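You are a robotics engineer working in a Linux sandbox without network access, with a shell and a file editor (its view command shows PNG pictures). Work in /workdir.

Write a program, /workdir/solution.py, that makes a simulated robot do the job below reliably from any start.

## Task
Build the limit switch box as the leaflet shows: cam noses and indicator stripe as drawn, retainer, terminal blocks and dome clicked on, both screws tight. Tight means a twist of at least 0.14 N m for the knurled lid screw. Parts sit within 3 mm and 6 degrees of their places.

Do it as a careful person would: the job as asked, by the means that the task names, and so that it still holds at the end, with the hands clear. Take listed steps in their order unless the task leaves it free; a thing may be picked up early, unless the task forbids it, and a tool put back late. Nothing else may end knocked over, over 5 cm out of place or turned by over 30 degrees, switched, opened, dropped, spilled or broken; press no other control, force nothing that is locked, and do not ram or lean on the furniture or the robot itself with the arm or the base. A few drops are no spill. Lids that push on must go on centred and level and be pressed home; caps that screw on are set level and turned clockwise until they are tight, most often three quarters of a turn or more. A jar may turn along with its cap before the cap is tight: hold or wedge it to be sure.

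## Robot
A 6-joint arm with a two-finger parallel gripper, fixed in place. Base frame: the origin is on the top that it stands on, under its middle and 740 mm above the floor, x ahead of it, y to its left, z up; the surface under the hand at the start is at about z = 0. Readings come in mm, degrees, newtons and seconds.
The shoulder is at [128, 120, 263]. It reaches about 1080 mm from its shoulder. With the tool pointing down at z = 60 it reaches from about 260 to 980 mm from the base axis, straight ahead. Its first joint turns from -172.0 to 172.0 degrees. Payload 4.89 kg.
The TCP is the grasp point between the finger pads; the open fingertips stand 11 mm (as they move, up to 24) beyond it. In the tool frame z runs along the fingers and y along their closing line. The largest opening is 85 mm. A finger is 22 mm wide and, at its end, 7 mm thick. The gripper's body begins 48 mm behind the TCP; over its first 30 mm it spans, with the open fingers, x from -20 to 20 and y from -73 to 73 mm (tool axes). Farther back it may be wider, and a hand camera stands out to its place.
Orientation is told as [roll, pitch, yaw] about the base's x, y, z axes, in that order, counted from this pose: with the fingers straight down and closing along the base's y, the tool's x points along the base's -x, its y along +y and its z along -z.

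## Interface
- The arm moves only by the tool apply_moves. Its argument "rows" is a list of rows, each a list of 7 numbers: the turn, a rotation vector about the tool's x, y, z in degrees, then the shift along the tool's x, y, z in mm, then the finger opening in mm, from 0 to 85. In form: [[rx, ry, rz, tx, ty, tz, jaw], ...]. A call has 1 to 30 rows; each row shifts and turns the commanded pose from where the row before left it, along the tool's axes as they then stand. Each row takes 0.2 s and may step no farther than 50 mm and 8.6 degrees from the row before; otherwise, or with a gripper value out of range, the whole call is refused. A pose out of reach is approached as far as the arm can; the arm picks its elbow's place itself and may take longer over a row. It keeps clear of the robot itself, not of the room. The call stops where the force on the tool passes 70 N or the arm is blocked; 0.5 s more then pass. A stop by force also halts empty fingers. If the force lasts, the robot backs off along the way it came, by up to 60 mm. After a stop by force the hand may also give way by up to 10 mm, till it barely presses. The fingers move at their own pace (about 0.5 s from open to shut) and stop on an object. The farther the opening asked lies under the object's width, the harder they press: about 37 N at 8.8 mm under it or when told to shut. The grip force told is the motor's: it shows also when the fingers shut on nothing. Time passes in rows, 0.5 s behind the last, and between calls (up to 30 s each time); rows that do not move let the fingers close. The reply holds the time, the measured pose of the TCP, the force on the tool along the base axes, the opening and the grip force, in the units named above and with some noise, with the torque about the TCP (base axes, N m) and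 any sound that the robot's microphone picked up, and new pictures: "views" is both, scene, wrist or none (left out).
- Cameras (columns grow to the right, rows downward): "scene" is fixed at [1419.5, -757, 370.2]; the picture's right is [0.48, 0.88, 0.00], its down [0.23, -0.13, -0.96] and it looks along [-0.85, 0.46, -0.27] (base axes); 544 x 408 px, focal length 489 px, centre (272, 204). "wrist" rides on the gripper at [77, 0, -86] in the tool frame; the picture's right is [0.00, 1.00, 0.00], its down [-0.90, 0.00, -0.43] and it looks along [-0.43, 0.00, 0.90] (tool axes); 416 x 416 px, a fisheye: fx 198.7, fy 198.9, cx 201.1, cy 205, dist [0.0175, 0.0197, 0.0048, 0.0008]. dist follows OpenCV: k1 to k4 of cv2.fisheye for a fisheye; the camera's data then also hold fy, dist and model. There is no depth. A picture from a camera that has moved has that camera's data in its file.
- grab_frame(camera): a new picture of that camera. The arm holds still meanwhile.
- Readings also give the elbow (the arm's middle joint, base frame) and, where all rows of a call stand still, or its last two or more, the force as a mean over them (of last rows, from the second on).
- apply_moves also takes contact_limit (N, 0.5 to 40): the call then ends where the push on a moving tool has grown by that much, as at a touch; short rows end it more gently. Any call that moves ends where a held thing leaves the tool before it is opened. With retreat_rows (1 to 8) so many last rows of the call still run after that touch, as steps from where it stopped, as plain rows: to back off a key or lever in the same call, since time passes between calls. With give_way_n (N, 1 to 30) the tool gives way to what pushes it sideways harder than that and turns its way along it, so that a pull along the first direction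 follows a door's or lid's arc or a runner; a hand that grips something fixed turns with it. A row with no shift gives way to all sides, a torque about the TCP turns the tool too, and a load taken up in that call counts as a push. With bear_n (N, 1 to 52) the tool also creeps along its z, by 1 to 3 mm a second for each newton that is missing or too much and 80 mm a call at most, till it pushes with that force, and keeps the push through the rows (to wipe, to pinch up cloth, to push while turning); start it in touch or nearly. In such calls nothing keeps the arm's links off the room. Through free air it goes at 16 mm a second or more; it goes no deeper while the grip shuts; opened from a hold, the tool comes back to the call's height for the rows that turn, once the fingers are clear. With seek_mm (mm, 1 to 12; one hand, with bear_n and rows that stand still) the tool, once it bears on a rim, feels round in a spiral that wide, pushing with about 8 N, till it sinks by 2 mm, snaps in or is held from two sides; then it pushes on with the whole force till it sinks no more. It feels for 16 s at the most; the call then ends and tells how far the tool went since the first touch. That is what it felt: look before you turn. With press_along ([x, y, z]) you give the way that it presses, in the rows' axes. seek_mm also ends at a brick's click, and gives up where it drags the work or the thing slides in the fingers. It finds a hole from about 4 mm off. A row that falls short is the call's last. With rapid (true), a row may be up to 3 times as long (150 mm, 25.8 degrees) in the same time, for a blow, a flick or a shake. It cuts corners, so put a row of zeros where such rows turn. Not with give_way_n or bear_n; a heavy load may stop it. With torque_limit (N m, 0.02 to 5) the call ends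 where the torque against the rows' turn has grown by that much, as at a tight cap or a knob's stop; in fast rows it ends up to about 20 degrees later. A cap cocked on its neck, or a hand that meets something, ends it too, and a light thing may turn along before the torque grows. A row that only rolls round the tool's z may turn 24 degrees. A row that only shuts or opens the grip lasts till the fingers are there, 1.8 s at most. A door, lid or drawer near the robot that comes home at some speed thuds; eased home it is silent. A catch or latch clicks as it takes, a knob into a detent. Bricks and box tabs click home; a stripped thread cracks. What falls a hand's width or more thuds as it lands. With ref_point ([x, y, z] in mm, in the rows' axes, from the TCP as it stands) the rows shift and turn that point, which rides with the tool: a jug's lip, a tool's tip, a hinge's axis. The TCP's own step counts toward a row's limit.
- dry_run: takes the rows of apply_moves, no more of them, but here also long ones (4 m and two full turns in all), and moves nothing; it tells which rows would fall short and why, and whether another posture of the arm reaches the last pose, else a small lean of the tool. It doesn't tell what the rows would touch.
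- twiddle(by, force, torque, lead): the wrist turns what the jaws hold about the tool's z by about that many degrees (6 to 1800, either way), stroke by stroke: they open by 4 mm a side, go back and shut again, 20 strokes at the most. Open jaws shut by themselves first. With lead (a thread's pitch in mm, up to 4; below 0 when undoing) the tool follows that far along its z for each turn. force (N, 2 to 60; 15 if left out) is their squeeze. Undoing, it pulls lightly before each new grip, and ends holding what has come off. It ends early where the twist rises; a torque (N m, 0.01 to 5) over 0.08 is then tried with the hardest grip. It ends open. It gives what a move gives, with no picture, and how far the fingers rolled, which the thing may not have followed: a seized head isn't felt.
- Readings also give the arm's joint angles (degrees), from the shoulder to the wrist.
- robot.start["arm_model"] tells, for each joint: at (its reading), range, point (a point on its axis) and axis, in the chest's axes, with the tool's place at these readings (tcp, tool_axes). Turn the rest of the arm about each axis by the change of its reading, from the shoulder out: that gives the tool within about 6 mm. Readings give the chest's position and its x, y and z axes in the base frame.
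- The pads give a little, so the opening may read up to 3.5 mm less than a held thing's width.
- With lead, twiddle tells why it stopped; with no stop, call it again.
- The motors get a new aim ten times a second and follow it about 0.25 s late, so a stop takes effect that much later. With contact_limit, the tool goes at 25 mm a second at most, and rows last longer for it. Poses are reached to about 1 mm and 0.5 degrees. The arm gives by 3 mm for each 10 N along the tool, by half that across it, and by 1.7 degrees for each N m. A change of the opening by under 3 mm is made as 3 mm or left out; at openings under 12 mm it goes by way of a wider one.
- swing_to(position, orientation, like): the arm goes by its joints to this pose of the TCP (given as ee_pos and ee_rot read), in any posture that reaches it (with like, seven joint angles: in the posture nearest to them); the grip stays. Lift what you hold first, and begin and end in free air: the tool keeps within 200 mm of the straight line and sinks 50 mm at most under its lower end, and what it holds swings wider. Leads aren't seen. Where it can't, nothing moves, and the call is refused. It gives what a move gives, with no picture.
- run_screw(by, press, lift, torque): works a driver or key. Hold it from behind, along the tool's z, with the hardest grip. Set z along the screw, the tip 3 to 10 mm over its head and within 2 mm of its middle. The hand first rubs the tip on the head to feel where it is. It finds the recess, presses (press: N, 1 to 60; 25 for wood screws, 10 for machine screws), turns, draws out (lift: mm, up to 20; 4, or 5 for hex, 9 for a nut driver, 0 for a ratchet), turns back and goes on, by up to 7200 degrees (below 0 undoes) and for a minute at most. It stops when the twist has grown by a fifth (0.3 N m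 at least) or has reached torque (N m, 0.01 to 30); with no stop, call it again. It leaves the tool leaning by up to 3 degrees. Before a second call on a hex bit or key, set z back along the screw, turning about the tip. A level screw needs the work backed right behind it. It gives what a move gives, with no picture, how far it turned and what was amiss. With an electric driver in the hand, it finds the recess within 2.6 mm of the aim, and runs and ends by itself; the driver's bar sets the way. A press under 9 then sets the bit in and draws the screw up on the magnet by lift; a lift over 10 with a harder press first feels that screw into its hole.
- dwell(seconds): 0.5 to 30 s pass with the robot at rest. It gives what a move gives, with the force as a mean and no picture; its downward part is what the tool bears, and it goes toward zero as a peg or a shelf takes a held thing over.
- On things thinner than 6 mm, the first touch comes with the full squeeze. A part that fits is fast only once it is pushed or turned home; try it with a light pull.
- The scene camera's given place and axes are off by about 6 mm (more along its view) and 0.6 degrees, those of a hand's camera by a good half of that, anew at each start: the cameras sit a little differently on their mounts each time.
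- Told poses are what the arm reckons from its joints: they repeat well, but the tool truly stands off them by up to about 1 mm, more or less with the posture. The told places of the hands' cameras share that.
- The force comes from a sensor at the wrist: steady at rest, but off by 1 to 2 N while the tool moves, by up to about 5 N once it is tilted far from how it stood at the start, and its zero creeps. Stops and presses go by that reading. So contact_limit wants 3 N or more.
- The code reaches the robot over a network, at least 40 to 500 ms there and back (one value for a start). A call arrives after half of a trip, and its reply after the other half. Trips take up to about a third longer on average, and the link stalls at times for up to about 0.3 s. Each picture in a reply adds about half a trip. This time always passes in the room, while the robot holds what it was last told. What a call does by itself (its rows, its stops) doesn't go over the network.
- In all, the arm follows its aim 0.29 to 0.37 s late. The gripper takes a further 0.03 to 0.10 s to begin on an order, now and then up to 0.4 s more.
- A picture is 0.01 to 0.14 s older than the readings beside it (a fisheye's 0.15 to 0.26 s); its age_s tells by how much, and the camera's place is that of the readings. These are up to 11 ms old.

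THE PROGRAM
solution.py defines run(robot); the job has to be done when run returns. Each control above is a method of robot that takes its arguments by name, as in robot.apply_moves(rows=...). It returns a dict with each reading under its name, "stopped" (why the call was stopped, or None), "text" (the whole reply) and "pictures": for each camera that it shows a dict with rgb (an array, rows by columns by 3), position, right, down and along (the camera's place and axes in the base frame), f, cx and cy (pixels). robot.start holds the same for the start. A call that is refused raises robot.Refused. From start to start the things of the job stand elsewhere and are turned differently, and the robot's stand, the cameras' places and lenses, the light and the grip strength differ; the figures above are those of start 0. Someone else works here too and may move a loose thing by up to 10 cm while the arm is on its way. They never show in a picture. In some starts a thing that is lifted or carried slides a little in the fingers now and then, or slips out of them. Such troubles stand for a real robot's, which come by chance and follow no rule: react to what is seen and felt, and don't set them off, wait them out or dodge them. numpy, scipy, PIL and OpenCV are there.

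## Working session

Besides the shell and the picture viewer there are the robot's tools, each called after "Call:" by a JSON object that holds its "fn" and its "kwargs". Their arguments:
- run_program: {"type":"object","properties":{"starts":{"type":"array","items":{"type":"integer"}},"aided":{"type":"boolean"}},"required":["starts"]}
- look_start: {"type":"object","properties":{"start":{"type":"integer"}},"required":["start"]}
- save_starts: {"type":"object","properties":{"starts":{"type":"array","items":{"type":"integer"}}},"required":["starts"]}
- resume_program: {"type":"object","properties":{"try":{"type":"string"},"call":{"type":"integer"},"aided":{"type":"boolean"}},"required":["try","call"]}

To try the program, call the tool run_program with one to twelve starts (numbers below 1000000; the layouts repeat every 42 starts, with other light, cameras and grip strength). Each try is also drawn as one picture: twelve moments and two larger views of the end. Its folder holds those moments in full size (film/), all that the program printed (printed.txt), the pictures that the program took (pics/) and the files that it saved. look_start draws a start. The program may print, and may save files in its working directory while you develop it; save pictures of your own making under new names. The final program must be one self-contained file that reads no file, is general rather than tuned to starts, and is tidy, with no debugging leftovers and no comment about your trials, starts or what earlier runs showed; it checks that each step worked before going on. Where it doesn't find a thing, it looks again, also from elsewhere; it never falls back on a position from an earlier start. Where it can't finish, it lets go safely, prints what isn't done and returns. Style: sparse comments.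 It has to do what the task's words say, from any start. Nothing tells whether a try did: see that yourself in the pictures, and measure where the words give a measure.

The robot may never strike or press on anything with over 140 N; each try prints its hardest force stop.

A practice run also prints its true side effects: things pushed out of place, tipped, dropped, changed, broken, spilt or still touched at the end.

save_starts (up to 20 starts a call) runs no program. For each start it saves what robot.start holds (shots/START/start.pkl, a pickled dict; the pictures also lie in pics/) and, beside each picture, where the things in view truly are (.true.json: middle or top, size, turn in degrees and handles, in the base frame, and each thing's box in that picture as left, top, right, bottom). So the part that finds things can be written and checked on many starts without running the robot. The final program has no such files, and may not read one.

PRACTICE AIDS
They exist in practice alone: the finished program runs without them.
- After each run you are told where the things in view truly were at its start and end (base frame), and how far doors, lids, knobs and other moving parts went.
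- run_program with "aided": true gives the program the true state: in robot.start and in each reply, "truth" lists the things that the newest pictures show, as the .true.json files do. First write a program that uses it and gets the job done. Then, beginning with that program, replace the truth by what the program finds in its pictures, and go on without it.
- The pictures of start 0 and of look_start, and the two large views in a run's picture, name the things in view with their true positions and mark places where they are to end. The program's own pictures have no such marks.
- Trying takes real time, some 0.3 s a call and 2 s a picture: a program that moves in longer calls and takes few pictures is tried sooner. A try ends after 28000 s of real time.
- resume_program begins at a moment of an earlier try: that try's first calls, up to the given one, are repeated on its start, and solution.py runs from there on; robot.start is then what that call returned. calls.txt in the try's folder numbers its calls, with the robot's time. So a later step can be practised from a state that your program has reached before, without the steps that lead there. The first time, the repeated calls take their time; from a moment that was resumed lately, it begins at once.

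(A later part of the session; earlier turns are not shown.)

View /workdir/v/a.jpg

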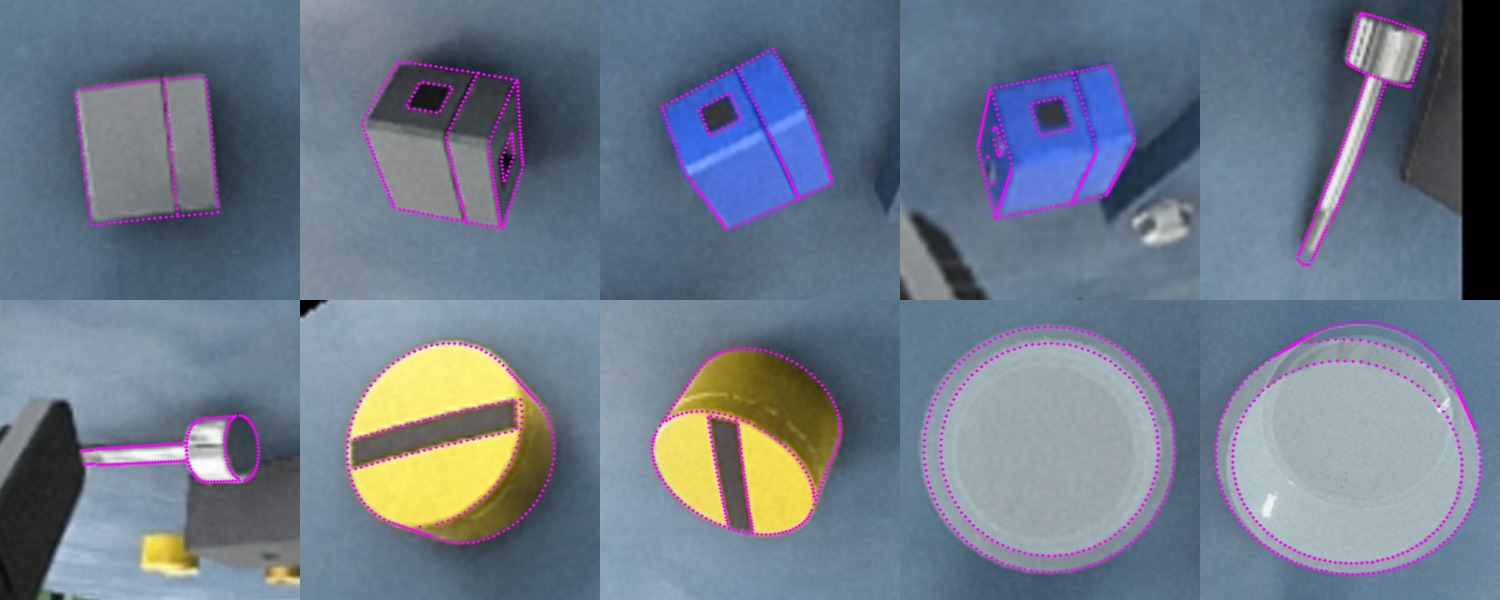

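```bash
cd /workdir; wc -l src/*.py dev/*.py; cat src/10_geometry.py src/12_parts.py src/13_kinds.py
```

```text
   193 src/10_geometry.py
   117 src/12_parts.py
    90 src/13_kinds.py
    46 src/15_hand.py
   245 src/20_vision.py
   141 src/25_reach.py
    88 src/30_arm.py
   192 src/40_find.py
   256 src/45_bench.py
    67 src/50_grasp.py
    45 dev/ba.py
    39 dev/base.py
    20 dev/devarm.py
    36 dev/e1.py
    40 dev/e2.py
    18 dev/e3.py
    58 dev/e4.py
     7 dev/e4a.py
    21 dev/e5.py
    19 dev/e6.py
    19 dev/joint.py
    17 dev/leaf.py
    22 dev/lib.py
    52 dev/measure.py
    27 dev/parts0.py
    16 dev/plate.py
     9 dev/plate2.py
    12 dev/t_leaf.py
    12 dev/t_read.py
    26 dev/t_stock.py
     7 dev/truth.py
    34 dev/vis.py
  1991 total
"""Builds the limit switch box: finds every part with the hand camera, fits it and checks the result."""
import dataclasses
import functools
import itertools

import cv2
import numpy as np
from scipy.spatial.transform import Rotation

EX, EY, EZ = np.eye(3)


# ---------------------------------------------------------------- geometry

def unit(v):
    v = np.asarray(v, float)
    return v / np.maximum(np.linalg.norm(v, axis=-1, keepdims=True), 1e-9)


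def wrap(angle, period=360.0):
    return (angle + period / 2) % period - period / 2


def frame(position=(0, 0, 0), turn=(0, 0, 0)):
    """A 4x4 pose from a position and a rotation vector in degrees."""
    pose = np.eye(4)
    pose[:3, :3] = Rotation.from_rotvec(np.array(turn, float), degrees=True).as_matrix()
    pose[:3, 3] = position
    return pose


def flat(x=0.0, y=0.0, z=0.0, yaw=0.0):
    return frame((x, y, z), (0, 0, yaw))


def spin(axis, angle):
    return frame(turn=np.asarray(axis) * angle)


def inv(pose):
    out = np.eye(4)
    out[:3, :3] = pose[:3, :3].T
    out[:3, 3] = -pose[:3, :3].T @ pose[:3, 3]
    return out


def carry(pose, points):
    return np.asarray(points, float) @ pose[:3, :3].T + pose[:3, 3]


def turn_of(pose):
    return Rotation.from_matrix(pose[:3, :3]).as_rotvec(degrees=True)


def yaw_of(pose):
    return np.degrees(np.arctan2(pose[1, 0] - pose[0, 1], pose[0, 0] + pose[1, 1]))


def tilt_of(pose):
    return np.degrees(np.arccos(np.clip(pose[2, 2], -1, 1)))


def apart(a, b):
    """Distance and angle between two poses."""
    return np.linalg.norm(a[:3, 3] - b[:3, 3]), np.linalg.norm(turn_of(inv(a) @ b))


def placed(pose, position):
    out = pose.copy()
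    out[:3, 3] = position
    return out


def raised(pose, height):
    return flat(z=height) @ pose


def circle(radius, x=0.0, y=0.0, n=32):
    a = np.arange(n) * 2 * np.pi / n
    return np.c_[x + radius * np.cos(a), y + radius * np.sin(a)]


def hull(*outlines):
    points = np.vstack(outlines).astype(np.float32)
    return cv2.convexHull(points)[:, 0].astype(float)


def rect(length, width, corner=0.0, x=0.0, y=0.0):
    signs = np.array([[1, 1], [-1, 1], [-1, -1], [1, -1]])
    centres = signs * [length / 2 - corner, width / 2 - corner] + [x, y]
    return hull(*(circle(corner, *c, n=16) for c in centres)) if corner else centres


class Shape:
    """A rigid thing as convex prisms, with sample points on the edges that a camera can see."""

    def __init__(self, spacing=1.5):
        self.spacing = spacing
        self.solids, self.corners, self.rows = [], [], []
        self._skin = None

    def _add(self, point, along, face_a, face_b, smooth, weight, pose):
        rotate = pose[:3, :3].T
        n = len(point)
        self.rows.append(np.c_[carry(pose, point), along @ rotate, face_a @ rotate, face_b @ rotate,
                               np.broadcast_to(smooth, n), np.full(n, weight)])

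    def ring(self, outline, z, facing=1, hole=False, weight=1.0, pose=np.eye(4)):
        """The rim of a face at this height; a hole or a marking shows only from the face's side."""
        sides = np.roll(outline, -1, 0) - outline
        run = np.r_[0, np.cumsum(np.linalg.norm(sides, axis=1))]
        n = max(12, 4 * round(run[-1] / self.spacing / 4))
        at = (np.arange(n) + 0.5) * run[-1] / n
        i = np.searchsorted(run, at) - 1
        along = np.c_[unit(sides)[i], np.zeros(n)]
        point = np.c_[outline[i], np.full(n, z)] + along * (at - run[i])[:, None]
        cap = np.tile(EZ * facing, (n, 1))
        self._add(point, along, cap, cap if hole else np.cross(along, EZ), 0, weight, pose)
        return self

    def prism(self, outline, low, high, weight=1.0, rims=(1, 1), pose=np.eye(4)):
        sides = unit(np.roll(outline, -1, 0) - outline)
        outward = np.c_[sides[:, 1], -sides[:, 0], np.zeros(len(sides))]
        normals = np.r_[outward, [EZ, -EZ]] @ pose[:3, :3].T
        offsets = np.r_[(outward[:, :2] * outline).sum(1), high, -low] + normals @ pose[:3, 3]
        self.solids.append((normals, offsets))
        self.corners.append(carry(pose, [(*p, z) for z in (low, high) for p in outline]))
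        if weight:
            for z, facing, share in zip((low, high), (-1, 1), rims):
                if share:
                    self.ring(outline, z, facing, weight=weight * share, pose=pose)
            n = max(1, round((high - low) / self.spacing) - 1)
            before = np.roll(outward, 1, 0)
            for z in np.linspace(low, high, n + 2)[1:-1]:
                self._add(np.c_[outline, np.full(len(outline), z)], np.tile(EZ, (len(outline), 1)),
                          before, outward, (before * outward).sum(1) > 0.7, weight, pose)
        return self

    def edges(self, pose, eye, screens=()):
        """Visible edge samples in the shape's frame: points, directions, weights, and which are outline."""
        if len(self.rows) > 1:
            self.rows = [np.vstack(self.rows)]
        rows = self.rows[0]
        local_eye = carry(inv(pose), eye)
        sight = local_eye - rows[:, :3]
        a, b = (rows[:, 6:9] * sight).sum(1) > 0, (rows[:, 9:12] * sight).sum(1) > 0
        keep = np.where(rows[:, 12] > 0, a != b, a | b)
        rows, outline = rows[keep], (a != b)[keep]
        start = rows[:, :3] + 0.15 * (rows[:, 6:9] + rows[:, 9:12])
        clear = ~self.hides(start, local_eye)
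        for other, where in screens:
            clear &= ~other.hides(carry(inv(where) @ pose, start), carry(inv(where), eye))
        rows = rows[clear]
        return rows[:, :3], rows[:, 3:6], rows[:, 13], outline[clear]

    def hides(self, points, eye):
        hidden = np.zeros(len(points), bool)
        for normals, offsets in self.solids:
            start = points @ normals.T - offsets
            slope = normals @ eye - offsets - start
            at = -start / np.where(np.abs(slope) < 1e-9, 1e-9, slope)
            enter = np.where(slope < 0, at, 0).max(1, initial=0)
            hidden |= enter < np.where(slope >= 0, at, 1).min(1, initial=1)
        return hidden

    def gap(self, points):
        """Roughly how far each point stands outside the shape."""
        return np.min([(points @ normals.T - offsets).max(1) for normals, offsets in self.solids], axis=0)

    @property
    def skin(self):
        """Points about 4 mm apart on the sides of the prisms."""
        if self._skin is None:
            walls = []
            for corners in self.corners:
                low, high = np.split(corners, 2)
                steps = np.linalg.norm(np.roll(low, -1, 0) - low, axis=1)
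                if steps.max() > 4:
                    low = np.vstack([np.linspace(a, b, int(step / 4) + 1, endpoint=False)
                                     for a, b, step in zip(low, np.roll(low, -1, 0), steps)])
                rise = high[0] - low[0]
                walls += [low + rise * share for share in np.linspace(0, 1, int(np.linalg.norm(rise) / 4) + 2)]
            self._skin = np.vstack(walls)
        return self._skin

    @property
    def points(self):
        return np.vstack(self.corners)

    @property
    def middle(self):
        points = self.points
        return (points.min(0) + points.max(0)) / 2


# ---------------------------------------------------------------- the kit
# Box frame: x runs from the switch posts to the terminal rail, the cable glands face -y.
# A part's frame has its origin under its middle, with z up as it is fitted.

def housing_shape():
    shape = Shape(2.0).ring(rect(130.2, 88.1, 10.3), 34.4, hole=True).ring(rect(117.7, 75.5, 4), 38.4, hole=True)
    for side in (1, -1):
        shape.prism(rect(120, 2.6, y=side * 39.4), 9, 38.1, 0).prism(rect(2.6, 78, x=side * 60.5), 9, 38.1, 0)
        shape.prism(rect(112, 3, y=side * 42.3), 9, 34.1, 0).prism(rect(3, 70, x=side * 63.3), 9, 34.1, 0)
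        shape.prism(hull(circle(7.45, side * 72), rect(1, 14.9, x=side * 64)), 9, 34.1, 0)
        shape.ring(circle(7.45, side * 72), 34.1, hole=True, weight=0.7).ring(circle(3, side * 72), 34.1, hole=True)
        shape.prism(circle(2, -40, side * 11, 16), 35, 68, rims=(0, 1))
    shape.prism(rect(18, 34, 1, x=-40), 20, 35, rims=(0, 1))
    shape.prism(circle(11.7), 20, 28.3, rims=(0, 1)).ring(circle(8.35), 28.3, hole=True)
    shape.prism(rect(27.5, 65.7, x=38), 23, 25, rims=(0, 1))
    for x, y in itertools.product((86, -86), (44, -44)):
        shape.prism(circle(8.5, x, y, 8), 9, 15, 0)
    return shape.prism(rect(122, 80), 9, 20, 0).prism(rect(90, 8, y=-46), 12, 30, 0)


FIXTURE_PLATE = Shape().prism(rect(196, 112, 3), 0, 9, 0)


def stand_shape(loaded):
    shape = Shape(2.0).prism(rect(150, 39.4, 4.5, x=50), 0, 28)
    if loaded:
        shape.prism(rect(10, 10), 28, 58, rims=(0, 1)).prism(circle(4.5), 58, 97, rims=(0, 1))
    return shape.ring(circle(3.1, 50), 28, hole=True).ring(circle(3.1, 100), 28, hole=True)


def bush_shape():
    shape = Shape(1.0).prism(circle(10.7), 11, 18).prism(circle(7.6), 0, 11, rims=(1, 0))
    return shape.ring(circle(5.2), 18, hole=True).ring(circle(5.2), 0, -1, hole=True)


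def shaft_shape():
    shape = Shape(1.5).prism(rect(10, 10), 24, 54, rims=(0, 1)).prism(circle(4.5), 54, 81, rims=(0, 1))
    return shape.prism(rect(6, 6), 81, 93, rims=(0, 1)).prism(circle(4.5), 0, 24, rims=(0, 0))


def cam_shape():
    shape = Shape(1.0).prism(hull(circle(11.4), circle(4, 12.8, n=16)), 0, 9)
    return shape.ring(rect(10.4, 10.4), 9, hole=True).ring(rect(10.4, 10.4), 0, -1, hole=True)


def spacer_shape():
    return Shape(1.0).prism(circle(10.5), 0, 9).ring(circle(7.6), 9, hole=True).ring(circle(7.6), 0, -1, hole=True)


def plate_shape(width, height, faces=(1, -1)):
    shape = Shape(1.0).prism(rect(width, 33.9, 2.2), 0, height)
    for side, facing in itertools.product((1, -1), faces):
        shape.ring(circle(2.2, 0, side * 11), height * (facing > 0), facing, hole=True)
    return shape


def switch_shape():
    shape = plate_shape(17.7, 10).prism(circle(2.5, 19, 6, 16), 2.5, 7.5)
    for y in (-9, 0, 9):
        shape.prism(rect(7, 1, x=-12.4, y=y), 3, 7, 0.3)
    return shape


def block_shape():
    shape = Shape(1.0).prism(rect(24, 15, 0.8), 0, 22).ring(rect(24.1, 15.1), 7)
    shape.ring(rect(6.4, 6.4), 0, -1, hole=True)
    for side in (1, -1):
        shape.ring(rect(6, 6), 12, hole=True, weight=1.5, pose=frame((0, 0, 13), (0, side * 90, 0)))
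    return shape.ring(circle(2.5, 6), 22, hole=True).ring(circle(2.5, -6), 22, hole=True)


def lid_shape():
    shape = Shape(2.0).prism(rect(130.1, 88.1, 10.3), 0, 45).ring(circle(5), 59, hole=True)
    shape.prism(circle(22.3), 45, 49, 0.5, rims=(0, 1)).prism(circle(17.6), 49, 59, 0.5, rims=(0, 1))
    for side in (1, -1):
        shape.prism(hull(circle(7.45, side * 72), rect(1, 14.9, x=side * 64)), 0, 45)
        shape.ring(circle(3.3, side * 72), 45, hole=True)
    return shape


def screw_shape():
    shape = Shape(1.0).prism(circle(8.6), 55, 67).prism(circle(2.5, n=16), 13, 55, rims=(0, 0))
    return shape.prism(circle(2.1, n=16), 0, 13, rims=(1, 0))


def drum_shape():
    return Shape(1.0).prism(circle(15), 0, 16).ring(rect(28, 5), 16, hole=True).ring(rect(6.5, 6.5), 0, -1, hole=True)


def dome_shape():
    return Shape(1.0).prism(circle(20.6), 0, 26).ring(circle(17.8), 26, hole=True, weight=0.3)


def retainer_shape():
    shape = Shape(1.0).prism(rect(14, 33.9, 1.5), 0, 11)
    return shape.ring(circle(2.2, 0, 11), 0, -1, hole=True).ring(circle(2.2, 0, -11), 0, -1, hole=True)


# The leaflet's origin is the middle of its lower edge; it faces -y.
BOARD = frame((0, 0, 2), (60, 0, 0))
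BOARD_SIZE = np.array([420.0, 305.0])
LEAFLET = Shape(8.0).prism(rect(*BOARD_SIZE, y=152.5), -5, 0, pose=BOARD).prism(rect(420, 185, y=97.5), 0, 3)


def leaflet_bulk():
    """The leaflet in small pieces, so that heights and silhouettes follow it closely."""
    shape = Shape().prism(rect(330, 50, y=170), 0, 70, 0)
    for x in np.linspace(-157.5, 157.5, 4):
        shape.prism(rect(105, 190, x=x, y=95), 0, 4, 0)
        for y in np.arange(12.7, 305, 25.4):
            shape.prism(rect(105, 25.4, x=x, y=y), -6, 0, 0, pose=BOARD)
    return shape


LEAFLET_BULK = leaflet_bulk()


UPRIGHT, UPSIDE_DOWN, ON_SIDE, ON_END = (0, 0, 0), (180, 0, 0), (90, 0, 0), (0, 90, 0)


@dataclasses.dataclass(eq=False)
class Kind:
    """A sort of part."""
    name: str
    shape: Shape
    period: float           # the turn about its axis that maps it onto itself; 0 if it is round
    held: tuple             # the heights between which the pads can hold it
    colour: tuple           # its tones less those of the table
    rests: tuple            # the turns in which it can lie
    round_grip: bool = False
    lowest: float = 1.5     # how far down the fingertips may go when it is upright
    squeeze: float = 85.0   # how far under its width the fingers are told to close

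    @property
    def core(self):
        return np.linspace(*self.held, 12)[:, None] * EZ

    def mismatch(self, colour):
        spread = np.array([0.16, 0.05, 0.07]) + 0.13 * np.abs(self.colour)
        return np.linalg.norm((colour - np.array(self.colour)) / spread)

    def resting(self, turn):
        """The poses, with the middle over the origin, in which it may lie with this turn."""
        pose = frame(turn=turn)
        pose[:3, 3] = -np.r_[carry(pose, self.shape.middle)[:2], carry(pose, self.shape.points)[:, 2].min()]
        period = self.period if abs(pose[2, 2]) > 0.99 else 360
        step = 6 if np.ptp(carry(pose, self.shape.points)[:, :2], axis=0).max() > 50 else 10
        return [flat(yaw=yaw) @ pose for yaw in np.arange(0, period or 1, step)]


BUSH = Kind("bush", bush_shape(), 0, (11, 18), (-0.14, -0.29, -0.84), (UPRIGHT, UPSIDE_DOWN, (74, 0, 0)), True)
SHAFT = Kind("shaft", shaft_shape(), 90, (58, 81), (0.15, -0.14, -0.25), (ON_SIDE,), True, 58)
RED_CAM = Kind("red cam", cam_shape(), 360, (0, 9), (-0.3, -0.85, -0.98), (UPRIGHT, ON_SIDE))
GREEN_CAM = Kind("green cam", cam_shape(), 360, (0, 9), (-0.34, 0.44, -0.04), (UPRIGHT, ON_SIDE))
SPACER = Kind("spacer", spacer_shape(), 0, (0, 9), (-0.71, -0.1, -0.16), (UPRIGHT, ON_SIDE), True)
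SWITCH = Kind("microswitch", switch_shape(), 360, (0, 10), (-0.52, -0.18, -0.3),
              (UPRIGHT, UPSIDE_DOWN, ON_SIDE, (-90, 0, 0)))
INSULATOR = Kind("insulator", plate_shape(18, 8), 180, (0, 8), (0.5, -0.18, -0.34), (UPRIGHT, ON_SIDE, ON_END))
RETAINER = Kind("retainer", retainer_shape(), 180, (0, 11), (0.06, -0.56, -0.98),
                (UPRIGHT, UPSIDE_DOWN, ON_SIDE, ON_END))
BLUE_BLOCK, YELLOW_BLOCK, GREY_BLOCK = (
    Kind(f"{name} terminal block", block_shape(), 180, (6, 20), colour, (ON_SIDE, UPRIGHT, ON_END, UPSIDE_DOWN))
    for name, colour in (("blue", (-0.12, 0.14, 0.5)), ("yellow", (0.16, -0.23, -1.02)), ("grey", (0.03, -0.14, -0.24))))
LID = Kind("lid", lid_shape(), 180, (50, 59), (0.45, -0.16, -0.3), (UPRIGHT,), True, 50.5)
SCREW = Kind("lid screw", screw_shape(), 0, (55, 67), (0.15, -0.14, -0.25), ((83.3, 0, 0), (93, 0, 0), (74, 0, 0)), True, 52)
DRUM = Kind("indicator drum", drum_shape(), 180, (0, 16), (0.07, -0.23, -1.04), (UPRIGHT, UPSIDE_DOWN, ON_SIDE), True)
DOME = Kind("dome", dome_shape(), 0, (6, 26), (0.33, -0.12, -0.24), (UPRIGHT, ON_SIDE), True, squeeze=5)
SMALL_KINDS = (BUSH, SHAFT, RED_CAM, GREEN_CAM, SPACER, SWITCH, INSULATOR, RETAINER, BLUE_BLOCK, YELLOW_BLOCK,
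               GREY_BLOCK, SCREW, DRUM, DOME)
HOUSING, STAND, LOADED_STAND = housing_shape(), stand_shape(False), stand_shape(True)
SHAFT_IN_STAND = flat(z=4)


@dataclasses.dataclass(eq=False)
class Step:
    """One part of the leaflet's plan; places are in the box frame."""
    kind: Kind
    seat: np.ndarray
    entry: float            # how far over its seat it first meets something
    tips: float             # the fingertips' height on the part
    hands: tuple = (0, 180)  # the yaws of the hand for which there is room at the seat
    press_fit: float = 0.0  # the last stretch, which takes force
    clicks: bool = False


ANY_HAND = tuple(range(0, 360, 30))
STEPS = [
    Step(BUSH, flat(z=17.2), 12, 11.5, press_fit=7),
    Step(SHAFT, flat(z=11.5), 25, 58, ANY_HAND),
    Step(RED_CAM, flat(z=35.7, yaw=180), 69, 1.5),
    Step(SPACER, flat(z=44.7), 60, 1.5),
    Step(GREEN_CAM, flat(z=53.7, yaw=-90), 51, 1.5, (90, 270)),
    Step(SWITCH, flat(-40, 0, 35), 33, 1.5),
    Step(INSULATOR, flat(-40, 0, 45), 23, 1.5),
    Step(SWITCH, flat(-40, 0, 53), 15, 1.5),
    Step(RETAINER, flat(-40, 0, 63), 5, 1.5, (0, 90, 180, 270), 3, True),
    Step(BLUE_BLOCK, flat(38, 0, 25), 5, 9, (0, 180), 3, True),
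    Step(YELLOW_BLOCK, flat(38, -22, 25), 5, 14.5, (90, 270), 3, True),
    Step(GREY_BLOCK, flat(38, 22, 25), 5, 14.5, (90, 270), 3, True),
    Step(LID, flat(z=34.5), 70, 50.5, ANY_HAND),
    Step(SCREW, flat(-72, 0, 34), 46, 56.5, ANY_HAND),
    Step(SCREW, flat(72, 0, 34), 46, 56.5, ANY_HAND),
    Step(DRUM, flat(z=94.5), 10, 3, ANY_HAND),
    Step(DOME, flat(z=83.5), 28, 10, ANY_HAND, 5, True),
]
```

```bash
cd /workdir; cat src/0*.py src/15_hand.py src/20_vision.py
```

```text
# ---------------------------------------------------------------- the hand

DOWN = spin(EY, 180)
SIDEWAYS = np.array([[0, 0, 1, 0], [1, 0, 0, 0], [0, 1, 0, 0], [0, 0, 0, 1]], float)
CAMERA = frame((77, 0, -86), (0, -25.5, 0)) @ flat(yaw=90)
PAD_HALF_WIDTH, PAD_LENGTH = 11.0, 38.0


def finger_tip(opening):
    """How far the fingertips stand beyond the TCP."""
    return np.sqrt(57.15 ** 2 - (opening / 2 - 5.5) ** 2) - 32.7


def hand_shape(opening):
    return rounded_hand(round(opening * 2) / 2)


@functools.cache
def rounded_hand(opening):
    """Fingers, links and palm in the tool frame; outlines are in y and z."""
    y, tip = opening / 2, finger_tip(opening)
    knuckle = 66 + opening * 0.05
    pieces = [(11.0, [(y, tip), (y + 7, tip), (y + 7, tip - 38), (y, tip - 38)]),
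              (8.0, [(y + 7, tip - 6), (y + 13.5, tip - 8), (y + 13.5, tip - 40), (y + 7, tip - 40)]),
              (14.0, [(y + 2, tip - 38), (y + 14, tip - 38), (y + 31, tip - 45), (knuckle, -72),
                      (knuckle - 6, -88), (y + 2, tip - 50)]),
              (20.0, [(y + 1, tip - 38), (y + 13, tip - 38), (y + 13, tip - 50), (20, -85), (5, -85),
                      (y + 1, tip - 50)])]
    shape = Shape()
    for (half, outline), side in itertools.product(pieces, (1, -1)):
        shape.prism(hull(np.array(outline) * [side, 1]), -half, half, weight=0, pose=SIDEWAYS)
    palm = hull([(-25, -48), (25, -48), (43, -78), (-43, -78), (38, -100), (-38, -100)])
    return shape.prism(palm, -15, 15, weight=0, pose=SIDEWAYS)


@functools.cache
def hand_points(opening):
    """Points on the whole hand with its camera, sparser away from the fingertips."""
    body = Shape().prism(circle(44), -170, -78, 0).prism(rect(24, 42, x=-48), -112, -70, 0)
    body.prism(rect(66, 36, x=69), -150, -80, 0)
    points = np.vstack([hand_shape(opening).skin, body.skin])
    near = points[:, 2] > -15
    _, sparse = np.unique(np.round(points[~near] / 9), axis=0, return_index=True)
    return np.vstack([points[near], points[~near][sparse], hand_shape(opening).points, body.points])


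# ---------------------------------------------------------------- pictures

def sample(image, pixels):
    """The image's values at pixel places, zero outside it."""
    places = pixels.reshape(-1, 2).astype(np.float32)
    width = min(len(places), 4096)
    grid = np.resize(places, (-(-len(places) // width), width, 2))
    values = cv2.remap(image, grid, None, cv2.INTER_LINEAR).reshape(-1, *image.shape[2:])
    return values[:len(places)].reshape(pixels.shape[:-1] + image.shape[2:])


def widened(image, cells):
    return cv2.dilate(image, cv2.getStructuringElement(cv2.MORPH_ELLIPSE, (2 * cells + 1,) * 2))


class View:
    """A fisheye picture, the hand's pose when it was taken, and the camera's true seat on its mount."""

    def __init__(self, picture, tool, opening, mount):
        self.rgb = picture["rgb"].astype(np.float32)
        self.smooth = cv2.GaussianBlur(self.rgb, (0, 0), 0.7)
        self.focal = np.array([picture["f"], picture["fy"]])
        self.centre = np.array([picture["cx"], picture["cy"]])
        self.dist = np.r_[1, picture["dist"]][::-1]
        self.tool, self.opening, self.mount = tool, opening, mount

    @property
    def pose(self):
        return self.tool @ CAMERA @ self.mount

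    @property
    def eye(self):
        return self.pose[:3, 3]

    def pixels(self, local):
        radius = np.maximum(np.hypot(local[..., 0], local[..., 1]), 1e-6)
        angle = np.arctan2(radius, local[..., 2])
        scale = np.minimum(angle * np.polyval(self.dist, angle * angle), 3) / radius
        return self.centre + self.focal * local[..., :2] * scale[..., None]

    def project(self, points):
        return self.pixels(carry(inv(self.pose), points))

    def inside(self, pixels, margin=5):
        height, width = self.rgb.shape[:2]
        return ((pixels > margin).all(-1) & (pixels < [width - margin, height - margin]).all(-1)
                & (np.linalg.norm(pixels - self.centre, axis=-1) < 1.11 * self.focal[0] - margin))

    def silhouette(self, shape, pose, margin=0):
        mask = np.zeros(self.rgb.shape[:2], np.uint8)
        for corners in shape.corners:
            low, high = np.split(corners, 2)
            points = np.vstack([corners, (low + high) / 2, (corners + np.roll(corners, 1, 0)) / 2])
            local = carry(inv(self.pose) @ pose, points)
            if local[:, 2].max() > 0:
                local[:, 2] = np.maximum(local[:, 2], 1)
                cv2.fillConvexPoly(mask, np.round(hull(self.pixels(local))).astype(np.int32), 1)
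        return widened(mask, margin) > 0

    def ball(self, centre, radius):
        mask = np.zeros(self.rgb.shape[:2], np.uint8)
        local = carry(inv(self.pose), centre)
        size = self.focal[0] * np.arcsin(min(1, radius / np.linalg.norm(local)))
        return cv2.circle(mask, np.round(self.pixels(local)).astype(int).tolist(), int(size), 1, -1)

    def would_show(self, tool, points):
        """Which points a picture with the hand at this other pose would show."""
        pixels = self.pixels(carry(inv(tool @ CAMERA @ self.mount), points))
        return sample(self.clear.astype(np.float32), pixels) > 0.99

    def clear(self):
        """The pixels that show the room and not the hand."""
        rows, columns = np.indices(self.rgb.shape[:2])
        hand = self.silhouette(hand_shape(self.opening), self.tool, 9)
        return self.inside(np.dstack([columns, rows]), 3) & ~hand & (rows < self.centre[1] + 110)

    def tensor(self):
        gx, gy = (cv2.Sobel(self.smooth, cv2.CV_32F, *d, scale=0.125) for d in ((1, 0), (0, 1)))
        xx, yy, xy = (gx * gx).sum(2), (gy * gy).sum(2), (gx * gy).sum(2)
        return np.dstack([xx - yy, 2 * xy]) / (np.sqrt((xx + yy) * (xx + yy + 15 ** 2)) + 4)[..., None]

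    def contour(self, shape, pose, screens=(), behind_hand=True):
        """The model's visible edges: world points, pixels, pixel normals and weights."""
        if behind_hand:
            screens = [*screens, (hand_shape(self.opening), self.tool)]
        local, along, weight, outline = shape.edges(pose, self.eye, screens)
        points = carry(pose, local)
        pixels = self.project(points)
        step = self.project(carry(pose, local + along)) - pixels
        normals = unit(step) @ np.array([[0.0, 1.0], [-1.0, 0.0]])
        size = np.linalg.norm(step, axis=1)
        keep = self.inside(pixels) & (size > 40 / np.linalg.norm(points - self.eye, axis=1))
        # A crease that nearly coincides with an outline can't be told from it.
        inner, outer = np.flatnonzero(keep & ~outline), np.flatnonzero(keep & outline)
        if len(inner) and len(outer):
            delta = pixels[outer][None] - pixels[inner][:, None]
            across = np.abs((delta * normals[inner][:, None]).sum(2))
            near = (across < 2.5) & ((delta ** 2).sum(2) < 9 + (shape.spacing * size[inner, None] / 2) ** 2)
            keep[inner[(near & (np.abs(normals[inner] @ normals[outer].T) > 0.9)).any(1)]] = False
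        return points[keep], pixels[keep], normals[keep], weight[keep]

    def seek(self, pixels, normals, reach):
        """Offsets along the normals to the likeliest picture edges, and how plain those edges are."""
        steps = np.arange(-reach - 1, reach + 1.01, 0.5)
        line = pixels[:, None] + normals[:, None] * steps[:, None]
        side = normals[:, None, ::-1] * [1, -1]
        colours = sample(self.smooth, np.stack([line - side, line, line + side])).mean(0)
        slope = np.linalg.norm(colours[:, 2:] - colours[:, :-2], axis=2)
        mid = slope[:, 1:-1]
        peak = (mid >= slope[:, :-2]) & (mid > slope[:, 2:])
        rank = peak * np.sqrt(mid) * np.exp(-(steps[2:-2] / reach) ** 2)
        i, row = rank.argmax(1), np.arange(len(pixels))
        a, b, c = slope[row, i], slope[row, i + 1], slope[row, i + 2]
        offset = steps[i + 2] + 0.25 * (a - c) / np.minimum(a - 2 * b + c, -1e-6)
        found = peak[row, i]
        return np.where(found, offset, 0), found * b ** 2 / (b ** 2 + 15 ** 2)

    def flow(self, points, normals, pivot):
        """How pixels move along their normals as the points shift (mm) or turn (degrees) about the pivot."""
        base = self.project(points)
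        shift = np.stack([((self.project(points + 0.01 * e) - base) * normals).sum(1) for e in np.eye(3)], 1) * 100
        return np.c_[shift, np.radians(np.cross(points - pivot, shift))]

    def agreement(self, pixels, normals):
        """How strongly the picture changes across these normals, less how it changes along them."""
        field = sample(self.tensor, pixels)
        return (field[..., 0] * (normals[:, 0] ** 2 - normals[:, 1] ** 2)
                + field[..., 1] * 2 * normals[:, 0] * normals[:, 1])


def nudged(pose, step, pivot):
    return frame(pivot + step[:3], step[3:]) @ frame(-pivot) @ pose


def match_score(shape, pose, views, screens=()):
    """The share of the model's visible edges that the pictures show, from 0 to 1."""
    total = count = 0.0
    for view in views:
        _, pixels, normals, weight = view.contour(shape, pose, screens)
        if len(pixels):
            offset, plain = view.seek(pixels, normals, 2)
            aligned = np.clip(view.agreement(pixels + normals * offset[:, None], normals) * 4, 0, 1)
            total += (weight * np.sqrt(plain) * aligned * np.exp(-(offset / 1.1) ** 2)).sum()
            count += weight.sum()
    return total / (count + 5)


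def refine(shape, pose, views, spread, screens=(), reaches=(3, 2, 1.5, 1.5), axes=np.eye(3), prior=None):
    """Pulls the model onto the pictures' edges. spread: the doubt in mm and degrees about the given axes."""
    basis = np.kron(np.eye(2), axes) * spread
    prior = pose if prior is None else prior
    for reach in reaches:
        pivot = carry(pose, shape.middle)
        rows = []
        for view in views:
            points, pixels, normals, weight = view.contour(shape, pose, screens)
            if len(points):
                offset, plain = view.seek(pixels, normals, reach)
                rows.append(np.c_[view.flow(points, normals, pivot) @ basis, offset, weight * plain])
        if not rows:
            break
        gone = np.r_[pivot - carry(prior, shape.middle), turn_of(pose @ inv(prior))]
        step = robust_step(np.vstack(rows), reach, np.linalg.pinv(basis) @ gone)
        pose = nudged(pose, basis @ step, pivot)
    return pose


def robust_step(rows, reach, gone):
    """Solves rows of [slopes, offset, weight] for a step in units of the prior's spread."""
    slopes, offset, weight = rows[:, :-2], rows[:, -2], rows[:, -1]
    step = np.zeros(slopes.shape[1])
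    for _ in range(5):
        trust = weight / (1 + ((offset - slopes @ step) / (0.35 * reach)) ** 2)
        step = np.linalg.solve(slopes.T @ (slopes * trust[:, None]) + np.eye(len(step)),
                               slopes.T @ (trust * offset) - gone)
    return step


def shift_grid(radius, step, a=EX, b=EY):
    line = np.arange(-int(radius / step), int(radius / step) + 1) * step
    grid = np.array([u * a + v * b for u in line for v in line])
    return grid[np.linalg.norm(grid, axis=1) <= radius + 1e-6]


def scan(shape, poses, views, shifts, screens=(), keep=3):
    """The poses, each at its best shift, whose edges agree best with the pictures."""
    found = []
    for pose in poses:
        total, count = np.zeros(len(shifts)), 8.0
        for view in views:
            points, pixels, normals, weight = view.contour(shape, pose, screens)
            some = slice(None, None, 1 + len(points) // 160)
            points, pixels, normals, weight = points[some], pixels[some], normals[some], weight[some]
            if len(points):
                slopes = np.stack([view.project(points + e) - pixels for e in np.eye(3)])
                total += view.agreement(pixels + np.tensordot(shifts, slopes, 1), normals) @ weight
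                count += weight.sum()
        best = total.argmax()
        found.append((total[best] / count, frame(shifts[best]) @ pose))
    return [pose for _, pose in sorted(found, key=lambda item: -item[0])[:keep]]


ON_TABLE = np.array([3, 3, 0.5, 0, 0, 10])


def locate(shape, poses, views, radius, screens=(), spread=ON_TABLE, keep=3):
    """The best fit near any of the poses, and its score."""
    step = min(np.linalg.norm(view.eye - poses[0][:3, 3]) for view in views) / 160
    starts = scan(shape, poses, views, shift_grid(radius, max(step, radius / 22)), screens, keep)
    fits = [refine(shape, pose, views, spread, screens) for pose in starts]
    return max(((pose, match_score(shape, pose, views, screens)) for pose in fits), key=lambda fit: fit[1])


def calibrate_roughly(shape, pose, views):
    """Shifts the camera's seat so that the thing stands on the table, and at one place, in all views."""
    guesses = [pose @ flat(z=z, yaw=yaw) for z in (-7, 0, 7) for yaw in (0, 180)]
    fits = [locate(shape, guesses, [view], 18, spread=np.array([3, 3, 4, 0, 0, 5])) for view in views]
    slopes = np.vstack([np.c_[np.eye(3, 2), -view.pose[:3, :3]] for view in views])
    seen = np.concatenate([fit[:3, 3] for fit, _ in fits])
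    trust = np.repeat([score ** 3 for _, score in fits], 3)
    x, y, *shift = np.linalg.lstsq(slopes * trust[:, None], seen * trust, rcond=None)[0]
    views[0].mount[:3, 3] += shift
    return flat(x, y, 0, yaw_of(max(fits, key=lambda fit: fit[1])[0]))


def calibrate(shape, pose, views):
    """Finds the camera's seat on its mount together with the pose of a fixed thing seen from many sides."""
    spread = np.array([3, 3, 0.3, 0.05, 0.05, 3, 4, 4, 4, 0.4, 0.4, 0.4])
    pose, mount = calibrate_roughly(shape, pose, views), views[0].mount
    for reach in (3, 3, 2, 2, 1.5, 1.5):
        pivot, rows = carry(pose, shape.middle), []
        for view in views:
            points, pixels, normals, weight = view.contour(shape, pose)
            offset, plain = view.seek(pixels, normals, reach)
            seat = -view.flow(points, normals, view.eye) @ np.kron(np.eye(2), view.pose[:3, :3])
            rows.append(np.c_[np.c_[view.flow(points, normals, pivot), seat] * spread, offset, weight * plain])
        gone = np.r_[0, 0, pose[2, 3], turn_of(pose @ flat(yaw=-yaw_of(pose)))[:2], 0, mount[:3, 3], turn_of(mount)]
        step = robust_step(np.vstack(rows), reach, gone / spread) * spread
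        pose = nudged(pose, step[:6], pivot)
        mount[:] = mount @ frame(step[6:9], step[9:])
    return posecat: 'src/0*.py': No such file or directory
```

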